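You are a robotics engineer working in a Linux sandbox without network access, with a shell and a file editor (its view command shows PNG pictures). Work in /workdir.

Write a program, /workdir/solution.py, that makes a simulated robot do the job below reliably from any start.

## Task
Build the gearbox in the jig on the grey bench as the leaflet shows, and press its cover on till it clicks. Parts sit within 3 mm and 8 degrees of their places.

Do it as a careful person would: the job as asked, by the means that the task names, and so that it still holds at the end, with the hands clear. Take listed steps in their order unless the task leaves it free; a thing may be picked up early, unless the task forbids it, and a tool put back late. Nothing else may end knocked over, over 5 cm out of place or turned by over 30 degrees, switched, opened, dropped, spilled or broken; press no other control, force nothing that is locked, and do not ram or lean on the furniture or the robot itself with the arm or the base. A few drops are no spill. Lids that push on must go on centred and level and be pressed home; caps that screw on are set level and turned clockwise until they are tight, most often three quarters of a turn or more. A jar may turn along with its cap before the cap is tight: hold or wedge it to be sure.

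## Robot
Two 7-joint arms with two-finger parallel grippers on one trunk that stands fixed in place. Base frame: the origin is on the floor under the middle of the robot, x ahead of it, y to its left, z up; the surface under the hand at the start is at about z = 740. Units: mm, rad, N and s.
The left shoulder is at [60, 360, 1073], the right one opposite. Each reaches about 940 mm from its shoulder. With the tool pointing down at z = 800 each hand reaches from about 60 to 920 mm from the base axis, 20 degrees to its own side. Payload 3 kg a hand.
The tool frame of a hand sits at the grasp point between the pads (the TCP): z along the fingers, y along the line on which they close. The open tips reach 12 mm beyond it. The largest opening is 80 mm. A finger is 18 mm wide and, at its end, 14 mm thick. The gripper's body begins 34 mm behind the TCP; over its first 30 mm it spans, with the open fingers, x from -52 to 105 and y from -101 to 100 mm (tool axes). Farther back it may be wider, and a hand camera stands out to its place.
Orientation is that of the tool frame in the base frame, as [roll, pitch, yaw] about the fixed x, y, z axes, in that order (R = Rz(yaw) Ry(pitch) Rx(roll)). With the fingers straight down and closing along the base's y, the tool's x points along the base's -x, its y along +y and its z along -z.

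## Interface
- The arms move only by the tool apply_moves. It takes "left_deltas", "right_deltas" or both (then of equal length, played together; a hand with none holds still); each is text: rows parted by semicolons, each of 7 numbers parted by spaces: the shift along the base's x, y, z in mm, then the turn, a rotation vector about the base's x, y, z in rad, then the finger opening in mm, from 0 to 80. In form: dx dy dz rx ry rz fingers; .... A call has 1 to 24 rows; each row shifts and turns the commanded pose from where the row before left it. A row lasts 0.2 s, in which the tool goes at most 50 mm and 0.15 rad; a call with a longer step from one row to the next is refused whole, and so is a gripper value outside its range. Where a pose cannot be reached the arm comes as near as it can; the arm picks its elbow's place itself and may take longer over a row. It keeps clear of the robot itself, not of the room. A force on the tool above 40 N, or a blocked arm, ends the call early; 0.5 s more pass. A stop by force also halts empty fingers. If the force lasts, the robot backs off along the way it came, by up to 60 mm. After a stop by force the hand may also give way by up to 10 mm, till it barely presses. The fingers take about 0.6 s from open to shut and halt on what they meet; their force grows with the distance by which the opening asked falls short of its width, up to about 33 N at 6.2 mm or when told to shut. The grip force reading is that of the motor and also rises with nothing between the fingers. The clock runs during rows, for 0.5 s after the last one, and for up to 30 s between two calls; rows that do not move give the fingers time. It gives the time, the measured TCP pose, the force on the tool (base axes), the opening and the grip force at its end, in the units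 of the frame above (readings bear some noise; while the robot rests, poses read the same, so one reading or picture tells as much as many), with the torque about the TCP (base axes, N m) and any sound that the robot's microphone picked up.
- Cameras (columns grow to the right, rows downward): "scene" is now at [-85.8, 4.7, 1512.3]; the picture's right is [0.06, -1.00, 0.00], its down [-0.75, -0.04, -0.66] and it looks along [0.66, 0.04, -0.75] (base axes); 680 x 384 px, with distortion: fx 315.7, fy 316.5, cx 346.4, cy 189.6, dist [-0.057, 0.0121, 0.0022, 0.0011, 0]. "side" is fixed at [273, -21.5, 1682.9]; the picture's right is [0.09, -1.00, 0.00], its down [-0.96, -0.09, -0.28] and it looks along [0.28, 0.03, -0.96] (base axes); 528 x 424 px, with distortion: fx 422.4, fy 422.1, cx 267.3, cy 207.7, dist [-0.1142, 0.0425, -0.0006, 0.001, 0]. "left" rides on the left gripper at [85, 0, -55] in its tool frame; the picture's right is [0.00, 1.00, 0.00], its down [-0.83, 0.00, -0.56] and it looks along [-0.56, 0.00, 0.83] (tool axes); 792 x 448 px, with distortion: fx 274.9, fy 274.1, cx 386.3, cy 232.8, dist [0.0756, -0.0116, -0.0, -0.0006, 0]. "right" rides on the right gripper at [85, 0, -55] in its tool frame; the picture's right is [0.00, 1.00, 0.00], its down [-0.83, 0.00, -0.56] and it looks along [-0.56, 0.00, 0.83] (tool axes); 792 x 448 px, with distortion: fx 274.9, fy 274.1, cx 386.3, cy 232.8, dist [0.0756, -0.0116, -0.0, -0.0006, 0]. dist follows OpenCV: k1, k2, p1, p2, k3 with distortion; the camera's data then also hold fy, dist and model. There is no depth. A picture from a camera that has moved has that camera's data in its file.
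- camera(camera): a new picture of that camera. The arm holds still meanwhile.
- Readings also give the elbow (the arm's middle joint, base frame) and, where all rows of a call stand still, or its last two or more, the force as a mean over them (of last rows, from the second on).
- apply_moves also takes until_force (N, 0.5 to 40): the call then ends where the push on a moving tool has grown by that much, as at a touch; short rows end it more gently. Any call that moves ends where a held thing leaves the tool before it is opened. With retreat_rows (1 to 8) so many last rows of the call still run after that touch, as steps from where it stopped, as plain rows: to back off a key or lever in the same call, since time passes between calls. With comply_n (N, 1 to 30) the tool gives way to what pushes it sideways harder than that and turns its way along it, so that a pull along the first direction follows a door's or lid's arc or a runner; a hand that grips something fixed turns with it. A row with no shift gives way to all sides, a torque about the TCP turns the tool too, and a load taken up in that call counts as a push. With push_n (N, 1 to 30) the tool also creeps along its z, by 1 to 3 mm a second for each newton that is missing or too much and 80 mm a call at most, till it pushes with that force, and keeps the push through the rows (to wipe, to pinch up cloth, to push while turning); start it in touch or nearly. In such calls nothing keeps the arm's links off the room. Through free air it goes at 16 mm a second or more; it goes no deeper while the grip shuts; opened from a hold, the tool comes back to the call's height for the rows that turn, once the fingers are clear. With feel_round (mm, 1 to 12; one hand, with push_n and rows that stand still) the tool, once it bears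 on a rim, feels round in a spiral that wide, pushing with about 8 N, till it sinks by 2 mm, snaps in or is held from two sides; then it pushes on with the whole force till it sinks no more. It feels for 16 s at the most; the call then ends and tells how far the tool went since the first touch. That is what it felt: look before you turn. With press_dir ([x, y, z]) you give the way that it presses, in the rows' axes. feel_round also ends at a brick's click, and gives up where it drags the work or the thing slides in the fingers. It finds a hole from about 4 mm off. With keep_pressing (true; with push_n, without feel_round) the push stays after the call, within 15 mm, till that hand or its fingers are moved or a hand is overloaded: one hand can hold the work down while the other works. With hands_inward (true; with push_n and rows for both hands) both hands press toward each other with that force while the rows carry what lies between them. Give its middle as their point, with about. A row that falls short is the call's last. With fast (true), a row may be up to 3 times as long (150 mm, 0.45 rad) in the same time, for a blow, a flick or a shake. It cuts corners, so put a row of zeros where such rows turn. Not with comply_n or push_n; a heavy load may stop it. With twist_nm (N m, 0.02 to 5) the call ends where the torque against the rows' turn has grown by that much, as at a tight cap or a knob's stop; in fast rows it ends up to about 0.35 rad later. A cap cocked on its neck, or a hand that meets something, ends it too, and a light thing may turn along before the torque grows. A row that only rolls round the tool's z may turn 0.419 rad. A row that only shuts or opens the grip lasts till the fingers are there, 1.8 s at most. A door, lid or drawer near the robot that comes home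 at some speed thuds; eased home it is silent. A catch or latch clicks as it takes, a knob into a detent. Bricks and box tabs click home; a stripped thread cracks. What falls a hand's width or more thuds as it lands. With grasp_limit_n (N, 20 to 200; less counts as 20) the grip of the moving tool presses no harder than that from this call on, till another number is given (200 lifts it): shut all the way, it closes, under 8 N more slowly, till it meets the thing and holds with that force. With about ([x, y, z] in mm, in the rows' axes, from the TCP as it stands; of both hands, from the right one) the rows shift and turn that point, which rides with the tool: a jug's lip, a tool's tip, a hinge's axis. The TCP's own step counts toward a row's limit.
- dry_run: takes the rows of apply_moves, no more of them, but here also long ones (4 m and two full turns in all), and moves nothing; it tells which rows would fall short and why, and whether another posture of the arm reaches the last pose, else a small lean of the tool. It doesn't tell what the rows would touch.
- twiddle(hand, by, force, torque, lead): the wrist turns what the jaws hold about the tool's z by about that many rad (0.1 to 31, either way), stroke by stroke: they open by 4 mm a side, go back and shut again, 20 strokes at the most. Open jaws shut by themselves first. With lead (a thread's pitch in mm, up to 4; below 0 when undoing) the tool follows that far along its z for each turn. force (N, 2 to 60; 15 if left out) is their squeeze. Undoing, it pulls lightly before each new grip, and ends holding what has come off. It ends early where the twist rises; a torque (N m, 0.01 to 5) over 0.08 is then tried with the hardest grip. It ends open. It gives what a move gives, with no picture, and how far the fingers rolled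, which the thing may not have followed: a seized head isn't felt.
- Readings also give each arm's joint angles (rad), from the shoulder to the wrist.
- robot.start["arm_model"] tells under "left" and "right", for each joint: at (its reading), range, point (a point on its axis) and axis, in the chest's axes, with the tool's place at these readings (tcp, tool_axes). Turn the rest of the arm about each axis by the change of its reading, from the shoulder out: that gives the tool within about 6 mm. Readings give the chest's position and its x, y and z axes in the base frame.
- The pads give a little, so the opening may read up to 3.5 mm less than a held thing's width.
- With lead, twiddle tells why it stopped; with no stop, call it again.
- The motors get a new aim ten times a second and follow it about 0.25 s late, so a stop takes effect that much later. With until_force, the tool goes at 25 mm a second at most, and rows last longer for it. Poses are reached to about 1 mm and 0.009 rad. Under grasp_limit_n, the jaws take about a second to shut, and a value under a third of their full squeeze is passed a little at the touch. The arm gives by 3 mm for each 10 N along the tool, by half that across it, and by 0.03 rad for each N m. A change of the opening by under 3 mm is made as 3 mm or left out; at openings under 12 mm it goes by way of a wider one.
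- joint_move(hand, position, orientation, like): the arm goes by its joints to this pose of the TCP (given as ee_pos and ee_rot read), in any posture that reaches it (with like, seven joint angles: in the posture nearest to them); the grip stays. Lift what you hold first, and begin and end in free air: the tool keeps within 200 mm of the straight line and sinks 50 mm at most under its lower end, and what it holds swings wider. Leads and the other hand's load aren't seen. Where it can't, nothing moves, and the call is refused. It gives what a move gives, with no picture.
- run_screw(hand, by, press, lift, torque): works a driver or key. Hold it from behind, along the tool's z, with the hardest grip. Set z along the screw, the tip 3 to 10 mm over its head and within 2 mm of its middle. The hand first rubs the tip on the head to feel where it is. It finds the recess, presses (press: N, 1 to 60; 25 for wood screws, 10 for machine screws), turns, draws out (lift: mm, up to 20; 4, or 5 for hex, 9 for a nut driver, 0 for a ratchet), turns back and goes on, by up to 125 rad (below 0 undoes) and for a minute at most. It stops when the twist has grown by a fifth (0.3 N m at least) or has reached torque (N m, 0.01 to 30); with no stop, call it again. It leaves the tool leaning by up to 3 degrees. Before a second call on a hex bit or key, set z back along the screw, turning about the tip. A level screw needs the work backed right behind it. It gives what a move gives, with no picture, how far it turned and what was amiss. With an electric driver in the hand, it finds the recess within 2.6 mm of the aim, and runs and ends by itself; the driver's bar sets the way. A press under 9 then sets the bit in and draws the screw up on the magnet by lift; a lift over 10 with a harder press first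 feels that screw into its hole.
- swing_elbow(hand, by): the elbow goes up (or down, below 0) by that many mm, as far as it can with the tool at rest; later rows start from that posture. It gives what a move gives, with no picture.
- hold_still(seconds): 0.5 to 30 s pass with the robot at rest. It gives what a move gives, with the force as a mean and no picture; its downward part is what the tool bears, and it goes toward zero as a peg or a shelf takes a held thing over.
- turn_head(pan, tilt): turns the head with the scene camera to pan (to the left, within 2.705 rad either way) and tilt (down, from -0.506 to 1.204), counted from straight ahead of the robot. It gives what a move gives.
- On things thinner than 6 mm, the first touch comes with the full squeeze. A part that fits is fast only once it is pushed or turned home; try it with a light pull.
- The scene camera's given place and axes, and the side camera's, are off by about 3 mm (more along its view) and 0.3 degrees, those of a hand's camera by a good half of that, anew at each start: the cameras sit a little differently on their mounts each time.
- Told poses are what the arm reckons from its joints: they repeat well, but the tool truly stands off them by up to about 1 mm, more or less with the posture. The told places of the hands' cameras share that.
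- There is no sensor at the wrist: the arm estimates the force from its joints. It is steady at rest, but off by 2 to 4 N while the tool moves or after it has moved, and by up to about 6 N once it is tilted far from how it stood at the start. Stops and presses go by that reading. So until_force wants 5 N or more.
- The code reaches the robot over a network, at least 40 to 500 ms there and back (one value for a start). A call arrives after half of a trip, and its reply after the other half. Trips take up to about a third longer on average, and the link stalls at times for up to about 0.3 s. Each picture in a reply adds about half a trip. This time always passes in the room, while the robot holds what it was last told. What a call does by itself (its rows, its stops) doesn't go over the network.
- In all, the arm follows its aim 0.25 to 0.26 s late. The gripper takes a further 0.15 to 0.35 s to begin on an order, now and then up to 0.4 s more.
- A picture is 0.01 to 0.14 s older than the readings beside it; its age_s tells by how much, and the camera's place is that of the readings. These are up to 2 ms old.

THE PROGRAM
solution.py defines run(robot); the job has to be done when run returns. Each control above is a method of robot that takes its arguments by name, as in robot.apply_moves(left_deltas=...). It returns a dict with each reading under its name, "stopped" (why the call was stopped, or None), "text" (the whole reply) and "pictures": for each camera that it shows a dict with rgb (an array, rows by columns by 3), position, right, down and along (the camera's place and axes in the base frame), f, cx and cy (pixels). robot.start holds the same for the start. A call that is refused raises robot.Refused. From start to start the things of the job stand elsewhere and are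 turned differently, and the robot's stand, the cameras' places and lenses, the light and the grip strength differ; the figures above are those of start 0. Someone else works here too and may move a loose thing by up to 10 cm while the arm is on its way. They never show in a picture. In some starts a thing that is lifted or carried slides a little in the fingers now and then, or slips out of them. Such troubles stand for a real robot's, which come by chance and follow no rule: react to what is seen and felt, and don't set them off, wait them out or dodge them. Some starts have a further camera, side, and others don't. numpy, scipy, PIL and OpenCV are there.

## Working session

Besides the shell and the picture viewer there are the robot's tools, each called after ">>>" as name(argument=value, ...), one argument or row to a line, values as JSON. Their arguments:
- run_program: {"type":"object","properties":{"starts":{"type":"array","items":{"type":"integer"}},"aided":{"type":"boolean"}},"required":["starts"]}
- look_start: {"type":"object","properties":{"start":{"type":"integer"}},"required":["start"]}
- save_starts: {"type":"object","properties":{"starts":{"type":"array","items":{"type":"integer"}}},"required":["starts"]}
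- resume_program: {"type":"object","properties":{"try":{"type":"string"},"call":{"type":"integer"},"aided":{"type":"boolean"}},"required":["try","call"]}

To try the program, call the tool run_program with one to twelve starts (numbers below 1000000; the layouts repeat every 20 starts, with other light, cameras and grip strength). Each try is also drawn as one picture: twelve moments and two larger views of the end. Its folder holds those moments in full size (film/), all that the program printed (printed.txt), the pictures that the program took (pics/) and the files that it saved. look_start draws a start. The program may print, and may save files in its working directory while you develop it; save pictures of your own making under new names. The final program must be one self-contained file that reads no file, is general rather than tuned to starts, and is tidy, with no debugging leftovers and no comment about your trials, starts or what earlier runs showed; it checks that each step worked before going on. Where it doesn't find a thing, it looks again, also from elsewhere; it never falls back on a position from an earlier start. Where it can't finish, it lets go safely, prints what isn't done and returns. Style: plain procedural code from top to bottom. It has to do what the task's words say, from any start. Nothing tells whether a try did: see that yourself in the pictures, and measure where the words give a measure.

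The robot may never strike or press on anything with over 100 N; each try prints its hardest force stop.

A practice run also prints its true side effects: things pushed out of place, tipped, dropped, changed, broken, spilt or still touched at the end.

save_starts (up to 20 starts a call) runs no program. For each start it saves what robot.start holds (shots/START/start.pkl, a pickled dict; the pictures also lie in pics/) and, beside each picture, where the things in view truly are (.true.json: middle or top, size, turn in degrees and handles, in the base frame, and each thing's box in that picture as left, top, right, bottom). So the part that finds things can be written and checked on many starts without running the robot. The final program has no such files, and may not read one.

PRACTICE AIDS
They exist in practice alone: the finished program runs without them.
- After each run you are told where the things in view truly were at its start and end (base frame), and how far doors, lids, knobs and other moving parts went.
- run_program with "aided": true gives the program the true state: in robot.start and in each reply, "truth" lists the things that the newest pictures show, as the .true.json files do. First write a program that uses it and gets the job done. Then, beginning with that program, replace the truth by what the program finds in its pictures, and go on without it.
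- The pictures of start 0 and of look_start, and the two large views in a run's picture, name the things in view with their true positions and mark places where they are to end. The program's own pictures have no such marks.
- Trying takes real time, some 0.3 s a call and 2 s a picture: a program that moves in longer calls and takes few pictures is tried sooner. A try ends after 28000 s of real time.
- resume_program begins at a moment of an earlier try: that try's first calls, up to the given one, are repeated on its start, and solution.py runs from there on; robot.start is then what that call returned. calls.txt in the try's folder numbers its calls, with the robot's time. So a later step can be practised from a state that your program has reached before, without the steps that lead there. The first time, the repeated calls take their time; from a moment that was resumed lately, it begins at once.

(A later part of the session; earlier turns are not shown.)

View /tmp/a.png

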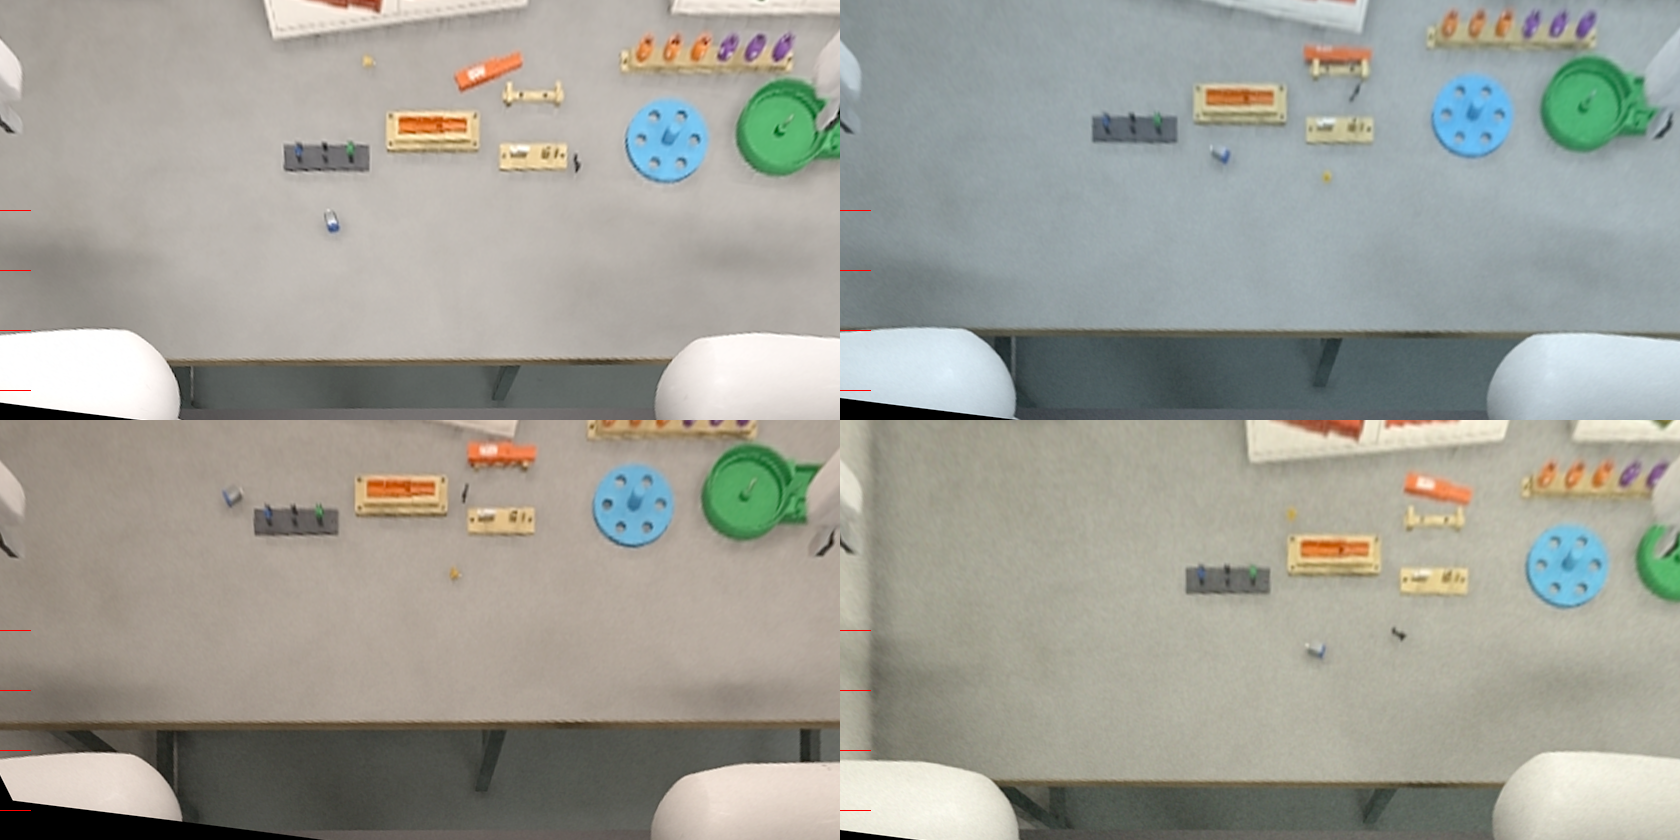

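```bash
cd /workdir; wc -l dev/*.py solution.py; cat build.sh; cat dev/core.py
```

```text
    40 dev/bundle.py
    61 dev/bundle2.py
   347 dev/core.py
    34 dev/data.py
    53 dev/dbg.py
    39 dev/e1.py
    18 dev/e2.py
    17 dev/e3.py
    31 dev/e4.py
    18 dev/e5.py
    29 dev/e6.py
    20 dev/e7.py
   145 dev/find.py
    13 dev/fix.py
    30 dev/geo.py
    59 dev/lib0.py
    76 dev/log.py
    18 dev/mont.py
   202 dev/motion.py
   193 dev/plan.py
    92 dev/shape.py
    12 dev/show.py
   285 dev/task.py
    25 dev/tune.py
    33 dev/viz.py
  1248 solution.py
  3138 total
cd /workdir; cat dev/core.py dev/find.py dev/plan.py dev/motion.py dev/task.py dev/log.py $@ > solution.py; python -c "import solution"
from itertools import product

import cv2
import numpy as np
from scipy import ndimage
from scipy.spatial import ConvexHull
from scipy.spatial.transform import Rotation


# ---------------------------------------------------------------- frames

def shift(x=0.0, y=0.0, z=0.0):
    frame = np.eye(4)
    frame[:3, 3] = x, y, z
    return frame


def spin(vector):
    frame = np.eye(4)
    frame[:3, :3] = Rotation.from_rotvec(vector).as_matrix()
    return frame


def turn(axis, degrees):
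    return spin(np.radians(degrees) * np.eye(3)["xyz".index(axis)])


def inverse(frame):
    return np.linalg.inv(frame)


def carry(frame, points):
    return np.asarray(points, float) @ frame[:3, :3].T + frame[:3, 3]


def nudged(frame, step):
    """The frame shifted by step[:3] (mm) and turned by step[3:] (rad) in its own axes."""
    return frame @ shift(*step[:3]) @ spin(step[3:])


def difference(frame, other):
    """The step that nudges frame to other."""
    between = inverse(frame) @ other
    return np.r_[between[:3, 3], Rotation.from_matrix(between[:3, :3]).as_rotvec()]


def unit(vectors):
    return vectors / np.maximum(np.linalg.norm(vectors, axis=-1, keepdims=True), 1e-9)


def heading(vector):
    return np.degrees(np.arctan2(vector[1], vector[0]))


# ---------------------------------------------------------------- shapes

def solid(colour, corners):
    """A convex piece of a model. Pieces without a colour only hide what is behind them."""
    planes = np.unique(ConvexHull(corners).equations.round(6), axis=0)
    return {"colour": colour, "corners": corners, "planes": planes}


def block(colour, xs, ys, zs):
    return solid(colour, np.array([[x, y, z] for x in xs for y in ys for z in zs], float))


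def rod(colour, axis, ends, radius, flat=99.0, sides=20):
    angles = (np.arange(sides) + 0.5) * 2 * np.pi / sides
    corners = np.array([[end, radius * np.cos(a), np.clip(radius * np.sin(a), -flat, flat)]
                        for end in ends for a in angles])
    return solid(colour, corners if axis == "x" else corners[:, [1, 0, 2]])


def gear(colour, *wheels):
    return [rod(colour, "y", ends, radius) for ends, radius in wheels] + [rod("steel", "y", (-10, 10), 0.75, sides=8)]


def placed(model, frame):
    """The model's pieces, moved by frame."""
    back = inverse(frame)
    return [{"colour": piece["colour"], "corners": carry(frame, piece["corners"]), "planes": piece["planes"] @ back}
            for piece in model]


def corners_of(model):
    return np.vstack([piece["corners"] for piece in model])


def lowest(model, frame):
    return carry(frame, corners_of(model))[:, 2].min()


def distances(points, pieces):
    """How far each point lies outside the nearest of the pieces; below 0 it is inside."""
    return np.min([(points @ piece["planes"][:, :3].T + piece["planes"][:, 3]).max(axis=-1) for piece in pieces], axis=0)


def both_sides(colour, xs, ys, zs):
    return [block(colour, xs, side * np.array(ys), zs) for side in (1, -1)]


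MODELS = {
    "motor": [rod("blue", "x", (-14.9, -10.7), 10, 7.5, 32), rod("steel", "x", (-10.7, 9.7), 10, 7.5, 32),
              rod("steel", "x", (12, 16), 2.6, sides=12)],
    "crown gear": gear("yellow", ((4.0, 6.2), 6.9), ((-5.3, 4.0), 3.2)),
    "spur gear": gear("blue", ((-4.7, -2.4), 4.9), ((-7.5, -4.7), 2.4)),
    "cam gear": gear("green", ((-7.6, -5.1), 5.85), ((-5.1, -1.5), 3.1), ((-1.5, 4.6), 4.0)),
    "plunger": [rod("white", "x", (-15, 0), 3.8), block("white", (0, 4), (-3.4, 3.4), (-3.7, 3.5)),
                block("white", (4, 12.6), (-3.25, 3.25), (-3.7, -0.2)),
                block("white", (12.6, 15), (-3.25, 3.25), (-3.7, 2.7))],
    "lever": [rod("black", "y", (-3.2, 3.2), 3.65), block("black", (-8.5, 18.6), (-1.75, 1.75), (-1.75, 1.75)),
              block("black", (14.3, 18.6), (-1.75, 1.75), (0, 7.9)),
              block("black", (-1.8, 1.8), (-1.75, 1.75), (-9.4, 0))],
    "cover": [block("orange", (-54.9, 17.2), (-12, 12), (0, 8.5)),
              solid("orange", np.array([[x, side * y, z] for x in (10, 54.9) for side in (1, -1)
                                        for y, z in ((9.4, 0), (9.4, 4.6), (7, 8.3), (3.5, 9.4))]))],
}

# The housing's frame lies in the middle of its rim: x toward the narrow end, z up. The seats and the kit count from it.
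SEATS = {"motor": shift(-37.6, 0, -3.2), "crown gear": shift(-17.5, 0, -2.2), "spur gear": shift(-9, 0, -2.2),
         "cam gear": shift(-0.5, 0, -2.2), "plunger": shift(36, 0, -6) @ turn("z", 180),
         "lever": shift(12.6, 5.2, -3), "cover": shift()}
HOUSING = [block("orange", (-54.8, 17.3), (-11.8, 11.8), (-12, 0)), block("orange", (0, 54.8), (-9.2, 9.2), (-12, 0))]
WALLS = (both_sides("orange", (-54.8, 17.4), (10.8, 12), (-12, 0)) + both_sides("orange", (-26, 17), (8.5, 9.5), (-12, 0))
         + both_sides("orange", (17.4, 54.8), (8.1, 9.4), (-12, 0))
         + [block("orange", (-54.8, 17.3), (-12, 12), (-12, -11)), block("orange", (0, 54.8), (-9.4, 9.4), (-12, -11)),
            block("orange", (-54.8, -53.6), (-12, 12), (-12, 0)), block("orange", (53.6, 54.8), (-9.4, 9.4), (-12, 0))])
JIG = ([block("tan", (-77, 77), (-30, 30), (-20, -12))]
       + both_sides("tan", (-63, 18), (12.5, 21), (-12, -4)) + both_sides("tan", (18, 63), (10, 21), (-12, -4))
       + [block("tan", end * np.array((55.5, 63)), (-21, 21), (-12, -4)) for end in (1, -1)]
       + [block("", end * np.array((52, 56)), (-5.5, 5.5), (-12, 0.2)) for end in (1, -1)])
GEAR_RACK = [block("black", (-245, -105), (-60, -20), (-20, -17))] + [
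    block("black", (x - 4, x + 4), (y - 0.6, y + 0.6), (-17, 2.1)) for x in (-217, -175, -133) for y in (-49, -31)]
HOLDERS = [block("tan", *sides) for sides in (
    ((110, 220), (-60, -20), (-20, -17)), ((128, 152), (-43, -37), (-17, -6.7)), ((178, 189), (-45, -35), (-17, 0)),
    ((195, 201), (-44, -36), (-17, 0)), ((115, 215), (53, 67), (-20, -17)), ((121, 129), (43, 77), (-20, -10)),
    ((201, 209), (43, 77), (-20, -10)))]
KIT = JIG + GEAR_RACK + HOLDERS

# A leaflet's frame lies in the middle of its foot, with x pointing behind it.
LEAFLET = [solid("paper", np.array([[x, y, z] for y in (-210, 210) for x, z in ((0, 5), (131, 264), (193, 5))], float))]
BENCH = 740.0
RIM = BENCH + 20


# ---------------------------------------------------------------- cameras

DOWN = turn("y", 180)
TIP = 12.4
MOUNT = shift(85, 0, -55) @ turn("y", -34.2) @ turn("z", 90)

# Straight edges of a finger's black pad as its hand's camera sees them; y counts from the pad's face.
PAD_EDGES = [((8.9, 8.0, 9.33), (8.9, 2.0, 9.33)), ((-7.22, 0.06, 10.85), (-8.78, 0.33, 9.31)),
             ((-8.76, -0.09, 1.85), (-8.85, 0.04, -4.15)), ((-8.76, 1.25, -5.53), (-8.23, 6.75, -5.95)),
             ((-5.87, 7.92, -6.05), (4.62, 7.89, -6.11)), ((8.87, 9.34, -2.83), (8.75, 9.36, 7.26))]


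def project(view, points):
    local = carry(view["from_world"], points)
    depth = np.maximum(local[..., 2], 1.0)
    x, y = local[..., 0] / depth, local[..., 1] / depth
    k1, k2, p1, p2, k3 = view["dist"]
    r2 = np.minimum(x * x + y * y, 4.0)
    k = 1 + r2 * (k1 + r2 * (k2 + r2 * k3))
    return np.stack([view["f"] * (x * k + 2 * p1 * x * y + p2 * (r2 + 2 * x * x)) + view["cx"],
                     view["fy"] * (y * k + p1 * (r2 + 2 * y * y) + 2 * p2 * x * y) + view["cy"]], -1)


def in_picture(view, pixels, margin=3):
    rows, columns = view["rgb"].shape[:2]
    return np.all((pixels >= margin) & (pixels < [columns - margin, rows - margin]), axis=-1)


def sample(image, pixels):
    pixels = pixels.astype(np.float32)
    return cv2.remap(image, pixels[..., 0], pixels[..., 1], cv2.INTER_CUBIC)


def fingers(gap):
    return (both_sides("", (-9.3, 9.3), (gap / 2 - 0.2, gap / 2 + 14), (-6.3, 11.4))
            + both_sides("", (-11, 11), (gap / 2 + 4, gap / 2 + 28), (-34, -6.3)))


def make_view(picture, camera, blockers=()):
    view = {key: picture[key] for key in ("rgb", "f", "fy", "cx", "cy", "dist")}
    view.update(camera=camera, from_world=inverse(camera), blockers=list(blockers), maps={})
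    return view


COLOUR_WEIGHTS = {"blue": (-1, 0, 1), "green": (-0.5, 1, -0.5), "yellow": (0.5, 0.5, -1), "orange": (1, -1, 0),
                  "black": (-1 / 3, -1 / 3, -1 / 3), "white": (0, 0, 1), "steel": (1 / 3, 1 / 3, 1 / 3),
                  "paper": (1 / 3, 1 / 3, 1 / 3), "tan": (0.5, 0.5, -1), "not blue": (1, 0, -1)}


def colour_map(view, colour):
    """A picture that is brighter on things of this colour than around them."""
    if colour not in view["maps"]:
        rgb = view["rgb"].astype(np.float32)
        if colour == "not orange":
            view["maps"][colour] = 450 * (rgb[..., 1] - rgb[..., 0]) / (rgb[..., 0] + rgb[..., 1] + 200)
        else:
            view["maps"][colour] = rgb @ np.array(COLOUR_WEIGHTS[colour], np.float32)
    return view["maps"][colour]


def contrast(inner, outer):
    """The colour map that best tells a thing from what lies behind it."""
    if outer == "orange":
        return "not orange"
    return "not blue" if (inner, outer) == ("steel", "blue") else inner


def find_edges(image, pixels, normals, reach, rises_too=False):
    """Where the image drops most along each normal: the offsets in pixels, and the drops."""
    steps = np.arange(-reach - 1.5, reach + 1.6, 0.5)
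    line = pixels[:, None] + steps[None, :, None] * normals[:, None]
    across = normals[:, None, ::-1] * [-1, 1]
    profile = sum(sample(image, line + k * across) for k in (-1, 0, 1)) / 3
    drop = (profile[:, :-4] + profile[:, 1:-3] - profile[:, 3:-1] - profile[:, 4:]) / 2
    drop = np.abs(drop) if rises_too else drop
    steps = steps[2:-2]
    best = np.argmax((drop * np.exp(-0.5 * (steps / (1.2 * reach)) ** 2))[:, 1:-1], axis=1) + 1
    before, peak, after = (drop[np.arange(len(pixels)), best + k] for k in (-1, 0, 1))
    fine = np.clip(0.5 * (before - after) / np.minimum(before - 2 * peak + after, -1e-6), -1, 1)
    return steps[best] + 0.5 * fine, peak


def first_hits(pieces, origin, rays):
    """The index of the piece that each ray meets first, or -1."""
    nearest, which = np.full(len(rays), np.inf), np.full(len(rays), -1)
    for index, piece in enumerate(pieces):
        planes = piece["planes"]
        slope = rays @ planes[:, :3].T
        reach = -(planes[:, :3] @ origin + planes[:, 3]) / np.where(np.abs(slope) < 1e-12, 1e-12, slope)
        enter = np.where(slope < 0, reach, -np.inf).max(axis=1)
        hit = (enter < np.where(slope >= 0, reach, np.inf).min(axis=1)) & (enter > 0) & (enter < nearest)
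        nearest[hit], which[hit] = enter[hit], index
    return which


def outline(model, frame, view, around, spacing):
    """Points along the model's visible outline: places, normals in the picture, colours inside and outside."""
    pieces = placed(model, frame) + view["blockers"] + list(around)
    eye = view["camera"][:3, 3]
    starts, ends, owners = [], [], []
    for index, piece in enumerate(pieces[:len(model)]):
        if piece["colour"]:
            ring = cv2.convexHull(project(view, piece["corners"]).astype(np.float32), returnPoints=False).ravel()
            starts.append(piece["corners"][ring])
            ends.append(piece["corners"][np.roll(ring, -1)])
            owners += [index] * len(ring)
    starts, ends, owners = np.vstack(starts), np.vstack(ends), np.array(owners)
    lengths = np.linalg.norm(ends - starts, axis=1)
    marks = np.arange(spacing / 2, lengths.sum(), spacing)
    edge = np.searchsorted(np.cumsum(lengths), marks)
    along = unit(ends - starts)[edge]
    points = ends[edge] - along * (np.cumsum(lengths)[edge] - marks)[:, None]
    owners = owners[edge]
    middles = np.array([piece["corners"].mean(axis=0) for piece in pieces[:len(model)]])
    outward = unit(np.cross(along, points - eye))
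    outward *= np.sign(np.sum(outward * (points - middles[owners]), axis=1))[:, None]
    inside, beside, beyond = first_hits(
        pieces, eye, np.vstack([points + step * outward - eye for step in (-0.05, 0.1, 0.6)])).reshape(3, -1)
    colours = np.array([piece["colour"] for piece in pieces] + [""])
    pixels = project(view, points)
    keep = ((inside == owners) & (colours[beside] != colours[owners]) & (colours[beside] == colours[beyond])
            & in_picture(view, pixels))
    normals = unit(project(view, points + 0.01 * along) - pixels)[:, ::-1] * [-1, 1]
    normals *= np.sign(np.sum(normals * (project(view, points + 0.01 * outward) - pixels), axis=1))[:, None]
    return points[keep], normals[keep], colours[owners][keep], colours[beside][keep]


def edge_misfits(model, frame, view, around, reach, spacing):
    """For each outline point: how far off its edge is seen (px), how sure that is, and how a nudge moves it."""
    points, normals, inner, outer = outline(model, frame, view, around, spacing)
    pixels = project(view, points)
    misfits, weights = np.zeros(len(points)), np.zeros(len(points))
    for colour, other in set(zip(inner, outer)):
        chosen = (inner == colour) & (outer == other)
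        kind = contrast(colour, other)
        misfits[chosen], drops = find_edges(colour_map(view, kind), pixels[chosen], normals[chosen], reach, kind == "steel")
        weights[chosen] = np.clip((drops - 5) / 12, 0, 1)
    local = carry(inverse(frame), points)
    slopes = np.stack([np.sum(normals * (project(view, carry(nudged(frame, step), local)) - pixels), axis=1) / 1e-3
                       for step in 1e-3 * np.eye(6)], axis=1)
    return misfits, weights, slopes


# A picture has to show so many mm of a thing's outline to count in full.
TELLING_OUTLINE = 35


def fit(model, guess, views, leeway, reaches=(6, 4, 2.5, 2, 2), around=(), spacing=0.6, start=None):
    """Lays the model's outline on the edges in the views.

    leeway: how far the frame may differ from the guess along (mm) and about (degrees) its own axes.
    Returns the frame and the share of the outline that lies on edges.
    """
    stiffness = np.diag(1 / (np.array(leeway, float) * np.r_[1, 1, 1, np.radians([1, 1, 1])]) ** 2)
    frame, share = guess if start is None else start, 0.0
    for reach in reaches:
        misfits, weights, slopes = map(np.concatenate, zip(*[
            edge_misfits(model, frame, view, around, reach, spacing) for view in views]))
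        if len(misfits) < 8:
            return frame, 0.0
        drift, step = difference(guess, frame), np.zeros(6)
        for width in (reach, reach / 2, reach / 4):
            trust = weights / (1 + ((misfits - slopes @ step) / width) ** 2)
            step = np.linalg.solve(slopes.T * trust @ slopes + stiffness, slopes.T * trust @ misfits - stiffness @ drift)
        frame = nudged(frame, step)
        on_edges = weights * (np.abs(misfits - slopes @ step) < 1.25)
        share = on_edges.sum() / max(len(on_edges), len(views) * TELLING_OUTLINE / spacing)
    return frame, share


def pad_misfits(picture, mount, gap, reach):
    """How far the pads' edges are seen off their expected places, how sure that is, and how a nudge moves them."""
    view = make_view(picture, mount)
    starts, ends = (np.array(PAD_EDGES)[:, k] + [0, gap / 2, 0] for k in (0, 1))
    points = np.vstack(np.linspace(starts, ends, 7))
    along = np.tile(ends - starts, (7, 1))
    points, along = np.vstack([points, points * [1, -1, 1]]), np.vstack([-along, along * [1, -1, 1]])
    pixels = project(view, points)
    normals = unit(project(view, points + 0.001 * along) - pixels)[:, ::-1] * [1, -1]
    misfits, drops = find_edges(colour_map(view, "black"), pixels, normals, reach)
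    slopes = np.stack([np.sum(normals * (project(make_view(picture, nudged(mount, step)), points) - pixels), axis=1)
                       for step in 1e-3 * np.eye(6)], axis=1) / 1e-3
    return misfits, np.clip((drops - 5) / 15, 0, 1), slopes


def fit_mount(shots):
    """The camera's true place on the hand, from pictures of the fingers at known openings, and how well it fits."""
    stiffness = np.diag(0.1 / np.r_[2, 2, 5, np.radians([0.3, 0.3, 0.3])] ** 2)
    results = []
    for depth in (0, -5, 5):
        mount = MOUNT @ shift(z=depth)
        for reach in (10, 7, 4, 2, 2):
            misfits, weights, slopes = map(np.concatenate, zip(*[
                pad_misfits(picture, mount, gap, reach) for picture, gap in shots]))
            drift, step = difference(MOUNT, mount), np.zeros(6)
            for width in (reach, reach / 2, reach / 5):
                trust = weights / (1 + ((misfits - slopes @ step) / width) ** 2)
                step = np.linalg.solve(slopes.T * trust @ slopes + stiffness,
                                       slopes.T * trust @ misfits - stiffness @ drift)
            mount = nudged(mount, step)
        results.append((mount, np.mean(weights * (np.abs(misfits) < 0.6))))
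    return max(results, key=lambda result: result[1])
```

```bash
cd /workdir; cat dev/find.py; cat dev/plan.py
```

```text
# ---------------------------------------------------------------- finding things

# Lowest and highest brightness, red over green, blue over green and saturation, counted against the bench's grey.
COLOUR_RANGES = {"blue": ((0.2, 0, 1.3, 0), (2, 0.9, 99, 1)), "green": ((0.2, 0, 0, 0), (2, 0.72, 0.85, 1)),
                 "yellow": ((0.3, 1.1, 0, 0), (2, 1.55, 0.5, 1)), "orange": ((0.3, 1.7, 0, 0), (2, 99, 0.8, 1)),
                 "white": ((1.25, 0.9, 0.9, 0), (9, 1.1, 1.1, 1)), "black": ((0, 0.8, 0.8, 0), (0.52, 1.2, 1.25, 1)),
                 "any": ((0.2, 0, 0, 0.35), (2, 99, 99, 1))}

# The ways in which each part may lie, as turns about its x and y.
POSTURES = {"motor": [(0, 0)], "crown gear": [(20.5, 0), (0, 0), (-58, 0)], "spur gear": [(0, 0), (-18.5, 0), (38, 0)],
            "cam gear": [(0, 0), (-11, 0), (65, 0)], "plunger": [(0, 0), (90, 0), (-90, 0), (180, 0)],
            "lever": [(0, 25), (0, 0), (0, 50), (90, 0), (-90, 0), (180, -15)], "cover": [(0, 0), (30, 0), (-30, 0)]}

WORK_MIDDLE, WORK_REACH = np.array([620, 0]), np.array([270, 450])


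def colour_marks(view, colour, known):
    """2 on pixels of this colour, 0 on those that the fingers or known things of this colour cover, else 1."""
    light = view["rgb"] / np.median(view["rgb"], axis=(0, 1)) + 1e-3
    traits = np.dstack([light.mean(axis=2), light[..., 0] / light[..., 1], light[..., 2] / light[..., 1],
                        np.ptp(light, axis=2) / light.max(axis=2)])
    marks = 1 + cv2.inRange(traits, *COLOUR_RANGES[colour]) // 255
    for piece in view["blockers"] + [piece for piece in known if colour in (piece["colour"], "any")]:
        ring = cv2.convexHull(project(view, piece["corners"]).round().astype(np.int32))
        cv2.fillConvexPoly(marks, ring, 0)
        cv2.polylines(marks, [ring], True, 0, 5)
    return marks


def blobs(colour, views, middle, reach, step, known):
    """Clouds of points just above the bench that have this colour in most views that show them."""
    lines = [np.arange(-half, half, step) + centre for centre, half in zip(middle, reach)]
    grid = np.stack(np.meshgrid(*lines, np.arange(BENCH + 2, RIM + 6, 3), indexing="ij"), -1).astype(np.float32)
    flat = grid.reshape(len(grid), -1, 3)
    seen, votes = np.zeros((2, *flat.shape[:2]), np.uint8)
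    for view in views:
        marks = cv2.dilate(colour_marks(view, colour, known), np.ones((3, 3), np.uint8))
        found = cv2.remap(marks, project(view, flat).astype(np.float32), None, cv2.INTER_NEAREST)
        seen += found > 0
        votes += found > 1
    labels, _ = ndimage.label(((votes >= 2) & (votes >= 0.7 * seen)).reshape(grid.shape[:3]), np.ones((3, 3, 3)))
    return [grid[box][labels[box] == index + 1].astype(float) for index, box in enumerate(ndimage.find_objects(labels))]


def long_axis(cloud):
    return np.linalg.eigh(np.cov(cloud[:, :2].T, bias=True))[1][:, -1]


def best_views(views, point, count):
    """The nearest views that show the point."""
    eyes = [view["camera"][:3, 3] for view in views]
    showing = [(np.linalg.norm(point - eye), index) for index, (view, eye) in enumerate(zip(views, eyes))
               if in_picture(view, project(view, point), 15) and first_hits(view["blockers"], eye, [point - eye])[0] < 0]
    return [views[index] for _, index in sorted(showing)[:count]]


def find_leaflets(head_view, views):
    """The frames of the two leaflets: where a bright sheet of their size best stands out from the bench."""
    rim = [(0, y, 5) for y in np.linspace(-195, 195, 14)] + [(x, y, 5 + 2 * x) for y in (-210, 210) for x in (10, 20, 30)]
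    inward = np.array([(2.7, 0, 5.4)] * 14 + [(0, 6, 0)] * 3 + [(0, -6, 0)] * 3)
    feet = np.stack(np.meshgrid(np.arange(600, 1050, 5), np.arange(-950, 700, 8), [BENCH]), -1).reshape(-1, 1, 3)
    yaws, scores = np.arange(-24, 25, 2), []
    for yaw in yaws:
        inner, outer = (sample(colour_map(head_view, "paper"), project(head_view, feet + carry(turn("z", yaw), rim + step)))
                        for step in (inward, -inward))
        scores.append(np.clip(inner - outer, -10, 25).mean(axis=1) * (outer.min(axis=1) > 0))
    scores, frames = np.array(scores), []
    for _ in range(2):
        which, where = np.unravel_index(np.argmax(scores), scores.shape)
        guess = shift(*feet[where, 0]) @ turn("z", yaws[which])
        if scores.max() > 10:
            frames.append(fit(LEAFLET, guess, [head_view] + views, (10, 10, 0.1, 0.1, 0.1, 3), (5, 3, 2), spacing=8)[0])
        scores[:, np.abs(feet[:, 0, 1] - guess[1, 3]) < 400] = 0
    return frames


def find_kit(views):
    """The frame of the jig with its holders, and how well it fits."""
    results = [(None, 0.0)]
    for cloud in blobs("orange", views, WORK_MIDDLE, WORK_REACH, 3, []):
        middle, along = cloud.mean(axis=0), long_axis(cloud)
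        lengths = (cloud[:, :2] - middle[:2]) @ along
        if 90 < np.ptp(lengths) < 150:
            for way in (along, -along):
                guess = shift(*middle[:2] + along * (lengths.min() + lengths.max()) / 2, RIM) @ turn("z", heading(way))
                results.append(fit(KIT + HOUSING, guess, views, (9, 9, 0.1, 0.1, 0.1, 5), (10, 8, 5, 3, 2), spacing=5))
    return max(results, key=lambda result: result[1])


def find_clutter(views, known):
    """Upright prisms round the other colourful things on the bench."""
    clouds = [cloud for cloud in blobs("any", views, WORK_MIDDLE, WORK_REACH + 100, 4, known)
              if len(cloud) > 50 and np.median(distances(cloud, known)) > 20]
    return [solid("", np.vstack([cloud * [1, 1, 0] + [x, y, z] for x, y in product((-2, 2), repeat=2)
                                 for z in (BENCH, BENCH + 38)])) for cloud in clouds]


def levelled(name, frame):
    """The same pose, but a gear's frame is turned about its axle till its x is level."""
    return frame @ spin([0, np.arctan2(frame[2, 0], frame[2, 2]), 0]) if "gear" in name else frame


def possible(model, frame, around):
    """Whether a part could lie like this, without being sunk into the bench or into other things."""
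    sunk = distances(carry(frame, corners_of(model)), around) < -1.5
    return lowest(model, frame) > BENCH - 4 and sunk.mean() < 0.1


def pose_in(name, cloud, views, around):
    """The part's pose that best explains a cloud of its colour, and how well it does."""
    model = MODELS[name]
    coloured = corners_of([piece for piece in model if piece["colour"] == model[0]["colour"]])
    centre, middle = ((points.min(axis=0) + points.max(axis=0)) / 2 for points in (coloured, cloud))
    views = best_views(views, middle, 3)
    if len(views) < 2:
        return None, 0.0
    wide = 4 * views[0]["f"] / np.linalg.norm(middle - views[0]["camera"][:3, 3])
    tilt = 0.3 if name == "motor" else 8
    rough = []
    for roll, pitch in POSTURES[name]:
        for yaw in heading(long_axis(cloud)) + np.arange(0, 360, 180 if name == "cover" else 30):
            guess = shift(*middle) @ turn("z", yaw) @ turn("y", pitch) @ turn("x", roll) @ shift(*-centre)
            height = lowest(model, guess) - BENCH
            for sink in (0, height) if 2 < abs(height) < 12 else (0,):
                rough.append(fit(model, shift(z=-sink) @ guess, views, (5, 5, 5, tilt, tilt, 20),
                                 (wide, wide, wide / 2, 3), around, 1.5))
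    rough.sort(key=lambda result: -result[1])
    results = [fit(model, frame, views, (3, 3, 3, tilt, tilt, 10), (4, 3, 2, 2), around) for frame, _ in rough[:5]]
    results = [(levelled(name, frame), share) for frame, share in results if possible(model, frame, around)]
    return max(results + [(None, 0.0)], key=lambda result: result[1])


def find_part(name, views, middle, reach, known):
    """The poses, best first, at which the views may show the part within reach of middle, each with how well it fits."""
    model = MODELS[name]
    size = np.ptp(corners_of(model), axis=0).max()
    step = 1.0 if max(reach) < 100 else 2.0
    results = []
    for cloud in blobs(model[0]["colour"], views, middle, reach, step, known):
        extent = np.ptp(cloud[:, :2], axis=0).max()
        if len(cloud) * step ** 2 > 60 and size / 4 < extent < 1.2 * size + 16:
            results.append(pose_in(name, cloud, views, known))
    return sorted((result for result in results if result[1] > 0), key=lambda result: -result[1])


# ---------------------------------------------------------------- room for the hand

state = {}


def skin(xs, ys, zs, spacing, margin):
    """Points all over a box, each with the distance that it is to keep from things."""
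    lines = [np.linspace(low, high, int((high - low) / spacing) + 2) for low, high in (xs, ys, zs)]
    grid = np.stack(np.meshgrid(*lines), -1).reshape(-1, 3)
    grid = grid[np.any((grid == grid.min(axis=0)) | (grid == grid.max(axis=0)), axis=1)]
    return np.c_[grid, np.full(len(grid), margin)]


FINGER_SKIN = np.vstack([skin((-9.2, 9.2), (0, 14), (-6, TIP), 2, 0), skin((-11, 11), (4, 28), (-34, -6), 5, 1.5)])
BODY_SKIN = np.vstack([skin((-31, 31), (-70, 70), (-105, -34), 10, 5), skin((-22, 22), (-101, 101), (-105, -34), 10, 5),
                       skin((-53, -28), (-18, 18), (-78, -42), 10, 5), skin((31, 110), (-22, 22), (-80, -45), 10, 5),
                       skin((-50, 50), (-50, 50), (-270, -105), 20, 8)])
SHOULDERS = {"left": np.array([60.0, 360.0, 1073.0]), "right": np.array([60.0, -360.0, 1073.0])}


def hand_points(gaps):
    sides = [(FINGER_SKIN + [0, gap / 2, 0, 0]) * [1, side, 1, 1] for gap in gaps for side in (1, -1)]
    return np.vstack(sides + [BODY_SKIN])


def room(frame, gaps, pieces):
    """How many mm (5 at most) the hand has to spare at this pose, with the fingers at any of these openings."""
    points = hand_points(gaps)
    places, margins = carry(frame, points[:, :3]), points[:, 3]
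    least = min(5.0, np.min(places[:, 2] - margins) - BENCH)
    for piece in pieces:
        near = places[:, 2] < piece["corners"][:, 2].max() + 13
        if near.any():
            least = min(least, np.min(distances(places[near], [piece]) - margins[near]))
    return least


def wrist_angle(hand, frame):
    """How far the wrist is turned from the middle of its range at this pose, in degrees."""
    bearing = heading(frame[:3, 3] - SHOULDERS[hand])
    return (heading(frame[:3, 1]) - 90 - bearing + 45 * np.sign(SHOULDERS[hand][1]) + 180) % 360 - 180


def strain(hand, frame):
    """0 for an easy pose, 1 where the arm's reach or the wrist's range ends."""
    x, y, z = carry(inverse(frame), SHOULDERS[hand])
    stretch = np.hypot(np.hypot(x, y) - 88, z + 207)
    return max(0.0, (stretch - 640) / 70, (abs(wrist_angle(hand, frame)) - 110) / 42)


def known_things(without=None):
    """The kit, the housing's walls and the parts where they were last seen."""
    pieces = placed(KIT + WALLS, state["housing"]) if "housing" in state else []
    for name, frame in state["parts"].items():
        if name != without:
            pieces += placed(MODELS[name], frame)
    return pieces


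def obstacles(without=None):
    return state["leaflets"] + state["clutter"] + known_things(without)


# ---------------------------------------------------------------- choosing a grip

def either_way(*angles):
    return [0] + [sign * angle for angle in angles for sign in (1, -1)]


def grips(sites, width, tips, pitches=(0,), rolls=(0,), spins=(0,), slants=(0,), seats=False, cost=0):
    """A family of grips on a part, as frames of the tool in the part's axes.

    The fingers close along a site's y, and tips is where their ends lie from it. Pitches and rolls lean the tool on
    the part for good. Spins about a gear's axle, and slants, which the pads square as they close, lean it only while
    it takes the part. Only the grips that hold the part true to its axes are used to seat it.
    """
    found = []
    for site, tip, pitch, roll, twirl, slant, flip, play in product(
            sites, tips, pitches, rolls, spins, slants, (0, 180), (6, 3.5)):
        base = site @ turn("y", pitch) @ turn("x", roll)
        tail = shift(*tip) @ shift(z=TIP) @ turn("z", flip) @ DOWN
        lean = abs(pitch) / 12 * seats + abs(roll) / 6 + abs(twirl) / 24 + abs(slant) / 4
        found.append({"take": base @ turn("y", twirl) @ turn("x", slant) @ tail, "held": base @ tail, "seats": seats,
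                      "gaps": (width, width + play), "cost": cost + lean + 6 - play})
    return found


def gear_grips(middle, thickness, offset, heights, wheel, diameter):
    pinches = [grips([shift(y=middle)], thickness, [(offset, 0, height)], spins=either_way(12, 24),
                     slants=either_way(7, 14, 20), seats=True, cost=cost) for height, cost in zip(heights, (0, 4))]
    return sum(pinches, []) + grips([shift(y=wheel) @ ENDWISE], diameter, [(0, 0, -2)], ANY_PITCH, cost=2)


ENDWISE = turn("z", 90)
ANY_PITCH = range(-180, 180, 6)
END_TIPS = [(0, 0, -2), (6, 0, -1.5), (-6, 0, -1.5)]
GRIPS = {
    "motor": grips([shift(-2)], 20, [(0, 0, -2)], either_way(6), seats=True)
    + grips([shift(-2)], 20, [(0, 0, -2)], either_way(12, 24), either_way(12, 20))
    + grips([shift(0.5) @ ENDWISE], 31, [(0, 0, -3.5)], either_way(12, 24), cost=2),
    "crown gear": gear_grips(5.1, 2.2, 2, (3.6, 4.6), 5.1, 13.8),
    "spur gear": gear_grips(-3.55, 2.3, 4.5, (2.7, 3.2), -3.55, 9.8),
    "cam gear": gear_grips(-1.5, 12.2, 2, (1.4, 2.1), -6.35, 11.7),
    "plunger": grips([shift(2)], 7.5, [(0, 0, -0.5)], either_way(6, 12, 24), slants=either_way(10), seats=True)
    + grips([ENDWISE], 30, END_TIPS, ANY_PITCH, cost=2),
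    "lever": grips([shift(2)], 6.4, [(0, 0, 0)], either_way(6, 12, 24), slants=either_way(10), seats=True)
    + grips([shift(5) @ ENDWISE], 27.1, END_TIPS, ANY_PITCH, cost=2)
    + grips([shift(5, 0, 3) @ turn("y", -12) @ ENDWISE], 28.3, END_TIPS, ANY_PITCH, cost=3)
    + grips([shift(z=-2.9) @ turn("x", 90)], 13, END_TIPS, ANY_PITCH, cost=2),
    "cover": grips([shift(-3, 0, 1.5), shift(-20, 0, 1.5)], 24, [(0, 0, 0), (0, 0, 2)], either_way(6),
                   slants=either_way(6, 12), seats=True)
    + grips([shift(-18.85, 7.7, 5) @ ENDWISE], 72.1, [(11.4, 0, -3.5)], range(-45, 1, 9), cost=4)
    + grips([shift(-18.85, -7.7, 5) @ ENDWISE], 72.1, [(-11.4, 0, -3.5)], range(0, 46, 9), cost=4),
}
# How far above its seat each part is let go at the least and at the most, in mm.
DROPS = {"motor": (5, 8), "crown gear": (4, 6), "spur gear": (4, 6), "cam gear": (4, 6), "plunger": (6, 9),
         "lever": (3, 6.5), "cover": (3, 5)}


def tightness(spare):
    """The cost of having only so many mm to spare."""
    return 2 * max(0.0, 2 - spare) + 8 * max(0.0, -spare) if spare > -1 else np.inf


def hand_cost(hand, frame):
    """The cost of the arm's strain at this pose, and of the failures that it has had there."""
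    load = strain(hand, frame)
    doubt = sum(cost for other, pose, cost in state["doubts"]
                if other == hand and np.all(np.abs(frame - pose)[:3] < [0.15, 0.15, 0.15, 8]))
    return 10 * load ** 2 + doubt if load < 1 else np.inf


def free_spot(name):
    """The nearest place in front of the jig with room all round for the part and the fingers."""
    size = np.ptp(corners_of(MODELS[name]), axis=0).max()
    spots = np.stack(np.meshgrid(np.arange(430, 620, 10), np.arange(-250, 251, 10), [BENCH + 2]), -1).reshape(-1, 3)
    clear = np.minimum(distances(spots, obstacles(name)), size / 2 + 70)
    return spots[np.argmax(clear - 0.05 * np.linalg.norm(spots[:, :2] - state["housing"][:2, 3], axis=1)), :2]


def ways_to_lay(name, hand, hold, spot):
    """Poses of the tool, cheapest first, from which the part comes to lie at the spot, turned well for seating."""
    points, ways = hand_points(hold["gaps"]), []
    sides = either_way(90) if name in ("lever", "plunger") else (0,)
    for side, roll, pitch in product(sides, either_way(4, 8, 16, 24), (0, 12, 25) if name == "lever" else (0,)):
        rest = turn("y", pitch) @ turn("x", side + roll)
        rest = shift(z=BENCH + 1 - lowest(MODELS[name], rest)) @ rest @ hold["held"]
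        fall = max(0.0, BENCH + 0.5 - np.min(carry(rest, points[:, :3])[:, 2] - points[:, 3]))
        for yaw in either_way(30, 60, 90) if fall < 26 else ():
            frame = shift(*spot, fall) @ turn("z", heading((state["housing"] @ SEATS[name])[:3, 0]) + yaw) @ rest
            cost = fall / 3 + abs(side) / 5 + abs(roll) / 2 + (25 - pitch) / 12 * (name == "lever") + abs(yaw) / 45
            ways.append((cost + hand_cost(hand, frame), frame))
    return sorted(ways, key=lambda way: way[0])


def way_to_lay(name, hand, hold, spot):
    """The cost of the best of those poses at which the hand has room, and that pose."""
    pieces = obstacles(name)
    for cost, frame in ways_to_lay(name, hand, hold, spot)[:12]:
        if room(frame, hold["gaps"], pieces) > 0.4:
            return cost, frame
    return np.inf, None


def way_to_seat(name, hand, hold):
    """The cost of the lowest pose of the tool from which the part can drop into its seat, and that pose."""
    pieces, (least, most) = obstacles(name), DROPS[name]
    for drop in np.arange(least, most + 0.1, 0.5):
        frame = state["housing"] @ shift(z=drop) @ SEATS[name] @ hold["held"]
        if hand_cost(hand, frame) < np.inf and room(frame, hold["gaps"], pieces) > 0.5:
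            return hand_cost(hand, frame) + drop - least, frame
    return np.inf, None


def choose(name, preferred, may_seat):
    """The best plan for bringing the part to its seat, or else to a free spot from which that can be done."""
    frame, pieces, spot = state["parts"][name], obstacles(name), free_spot(name)
    best = {"cost": np.inf}
    for seats, hold in product((True, False) if may_seat else (False,), sorted(GRIPS[name], key=lambda hold: hold["cost"])):
        take = frame @ hold["take"]
        cost = hold["cost"] + (0 if seats else 15) + 4 * (1 + take[2, 2])
        if cost >= best["cost"] or take[2, 2] > -0.6 or (seats and not hold["seats"]):
            continue
        cost += tightness(min(room(take @ shift(z=-back), hold["gaps"], pieces) for back in (0, 12)))
        for hand in SHOULDERS:
            so_far = cost + hand_cost(hand, take) + (hand != preferred)
            if so_far < best["cost"]:
                rest, put = way_to_seat(name, hand, hold) if seats else way_to_lay(name, hand, hold, spot)
                if so_far + rest < best["cost"]:
                    best = dict(hold, cost=so_far + rest, hand=hand, take=take, put=put, seats=seats)
    return best if best["cost"] < np.inf else None
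```

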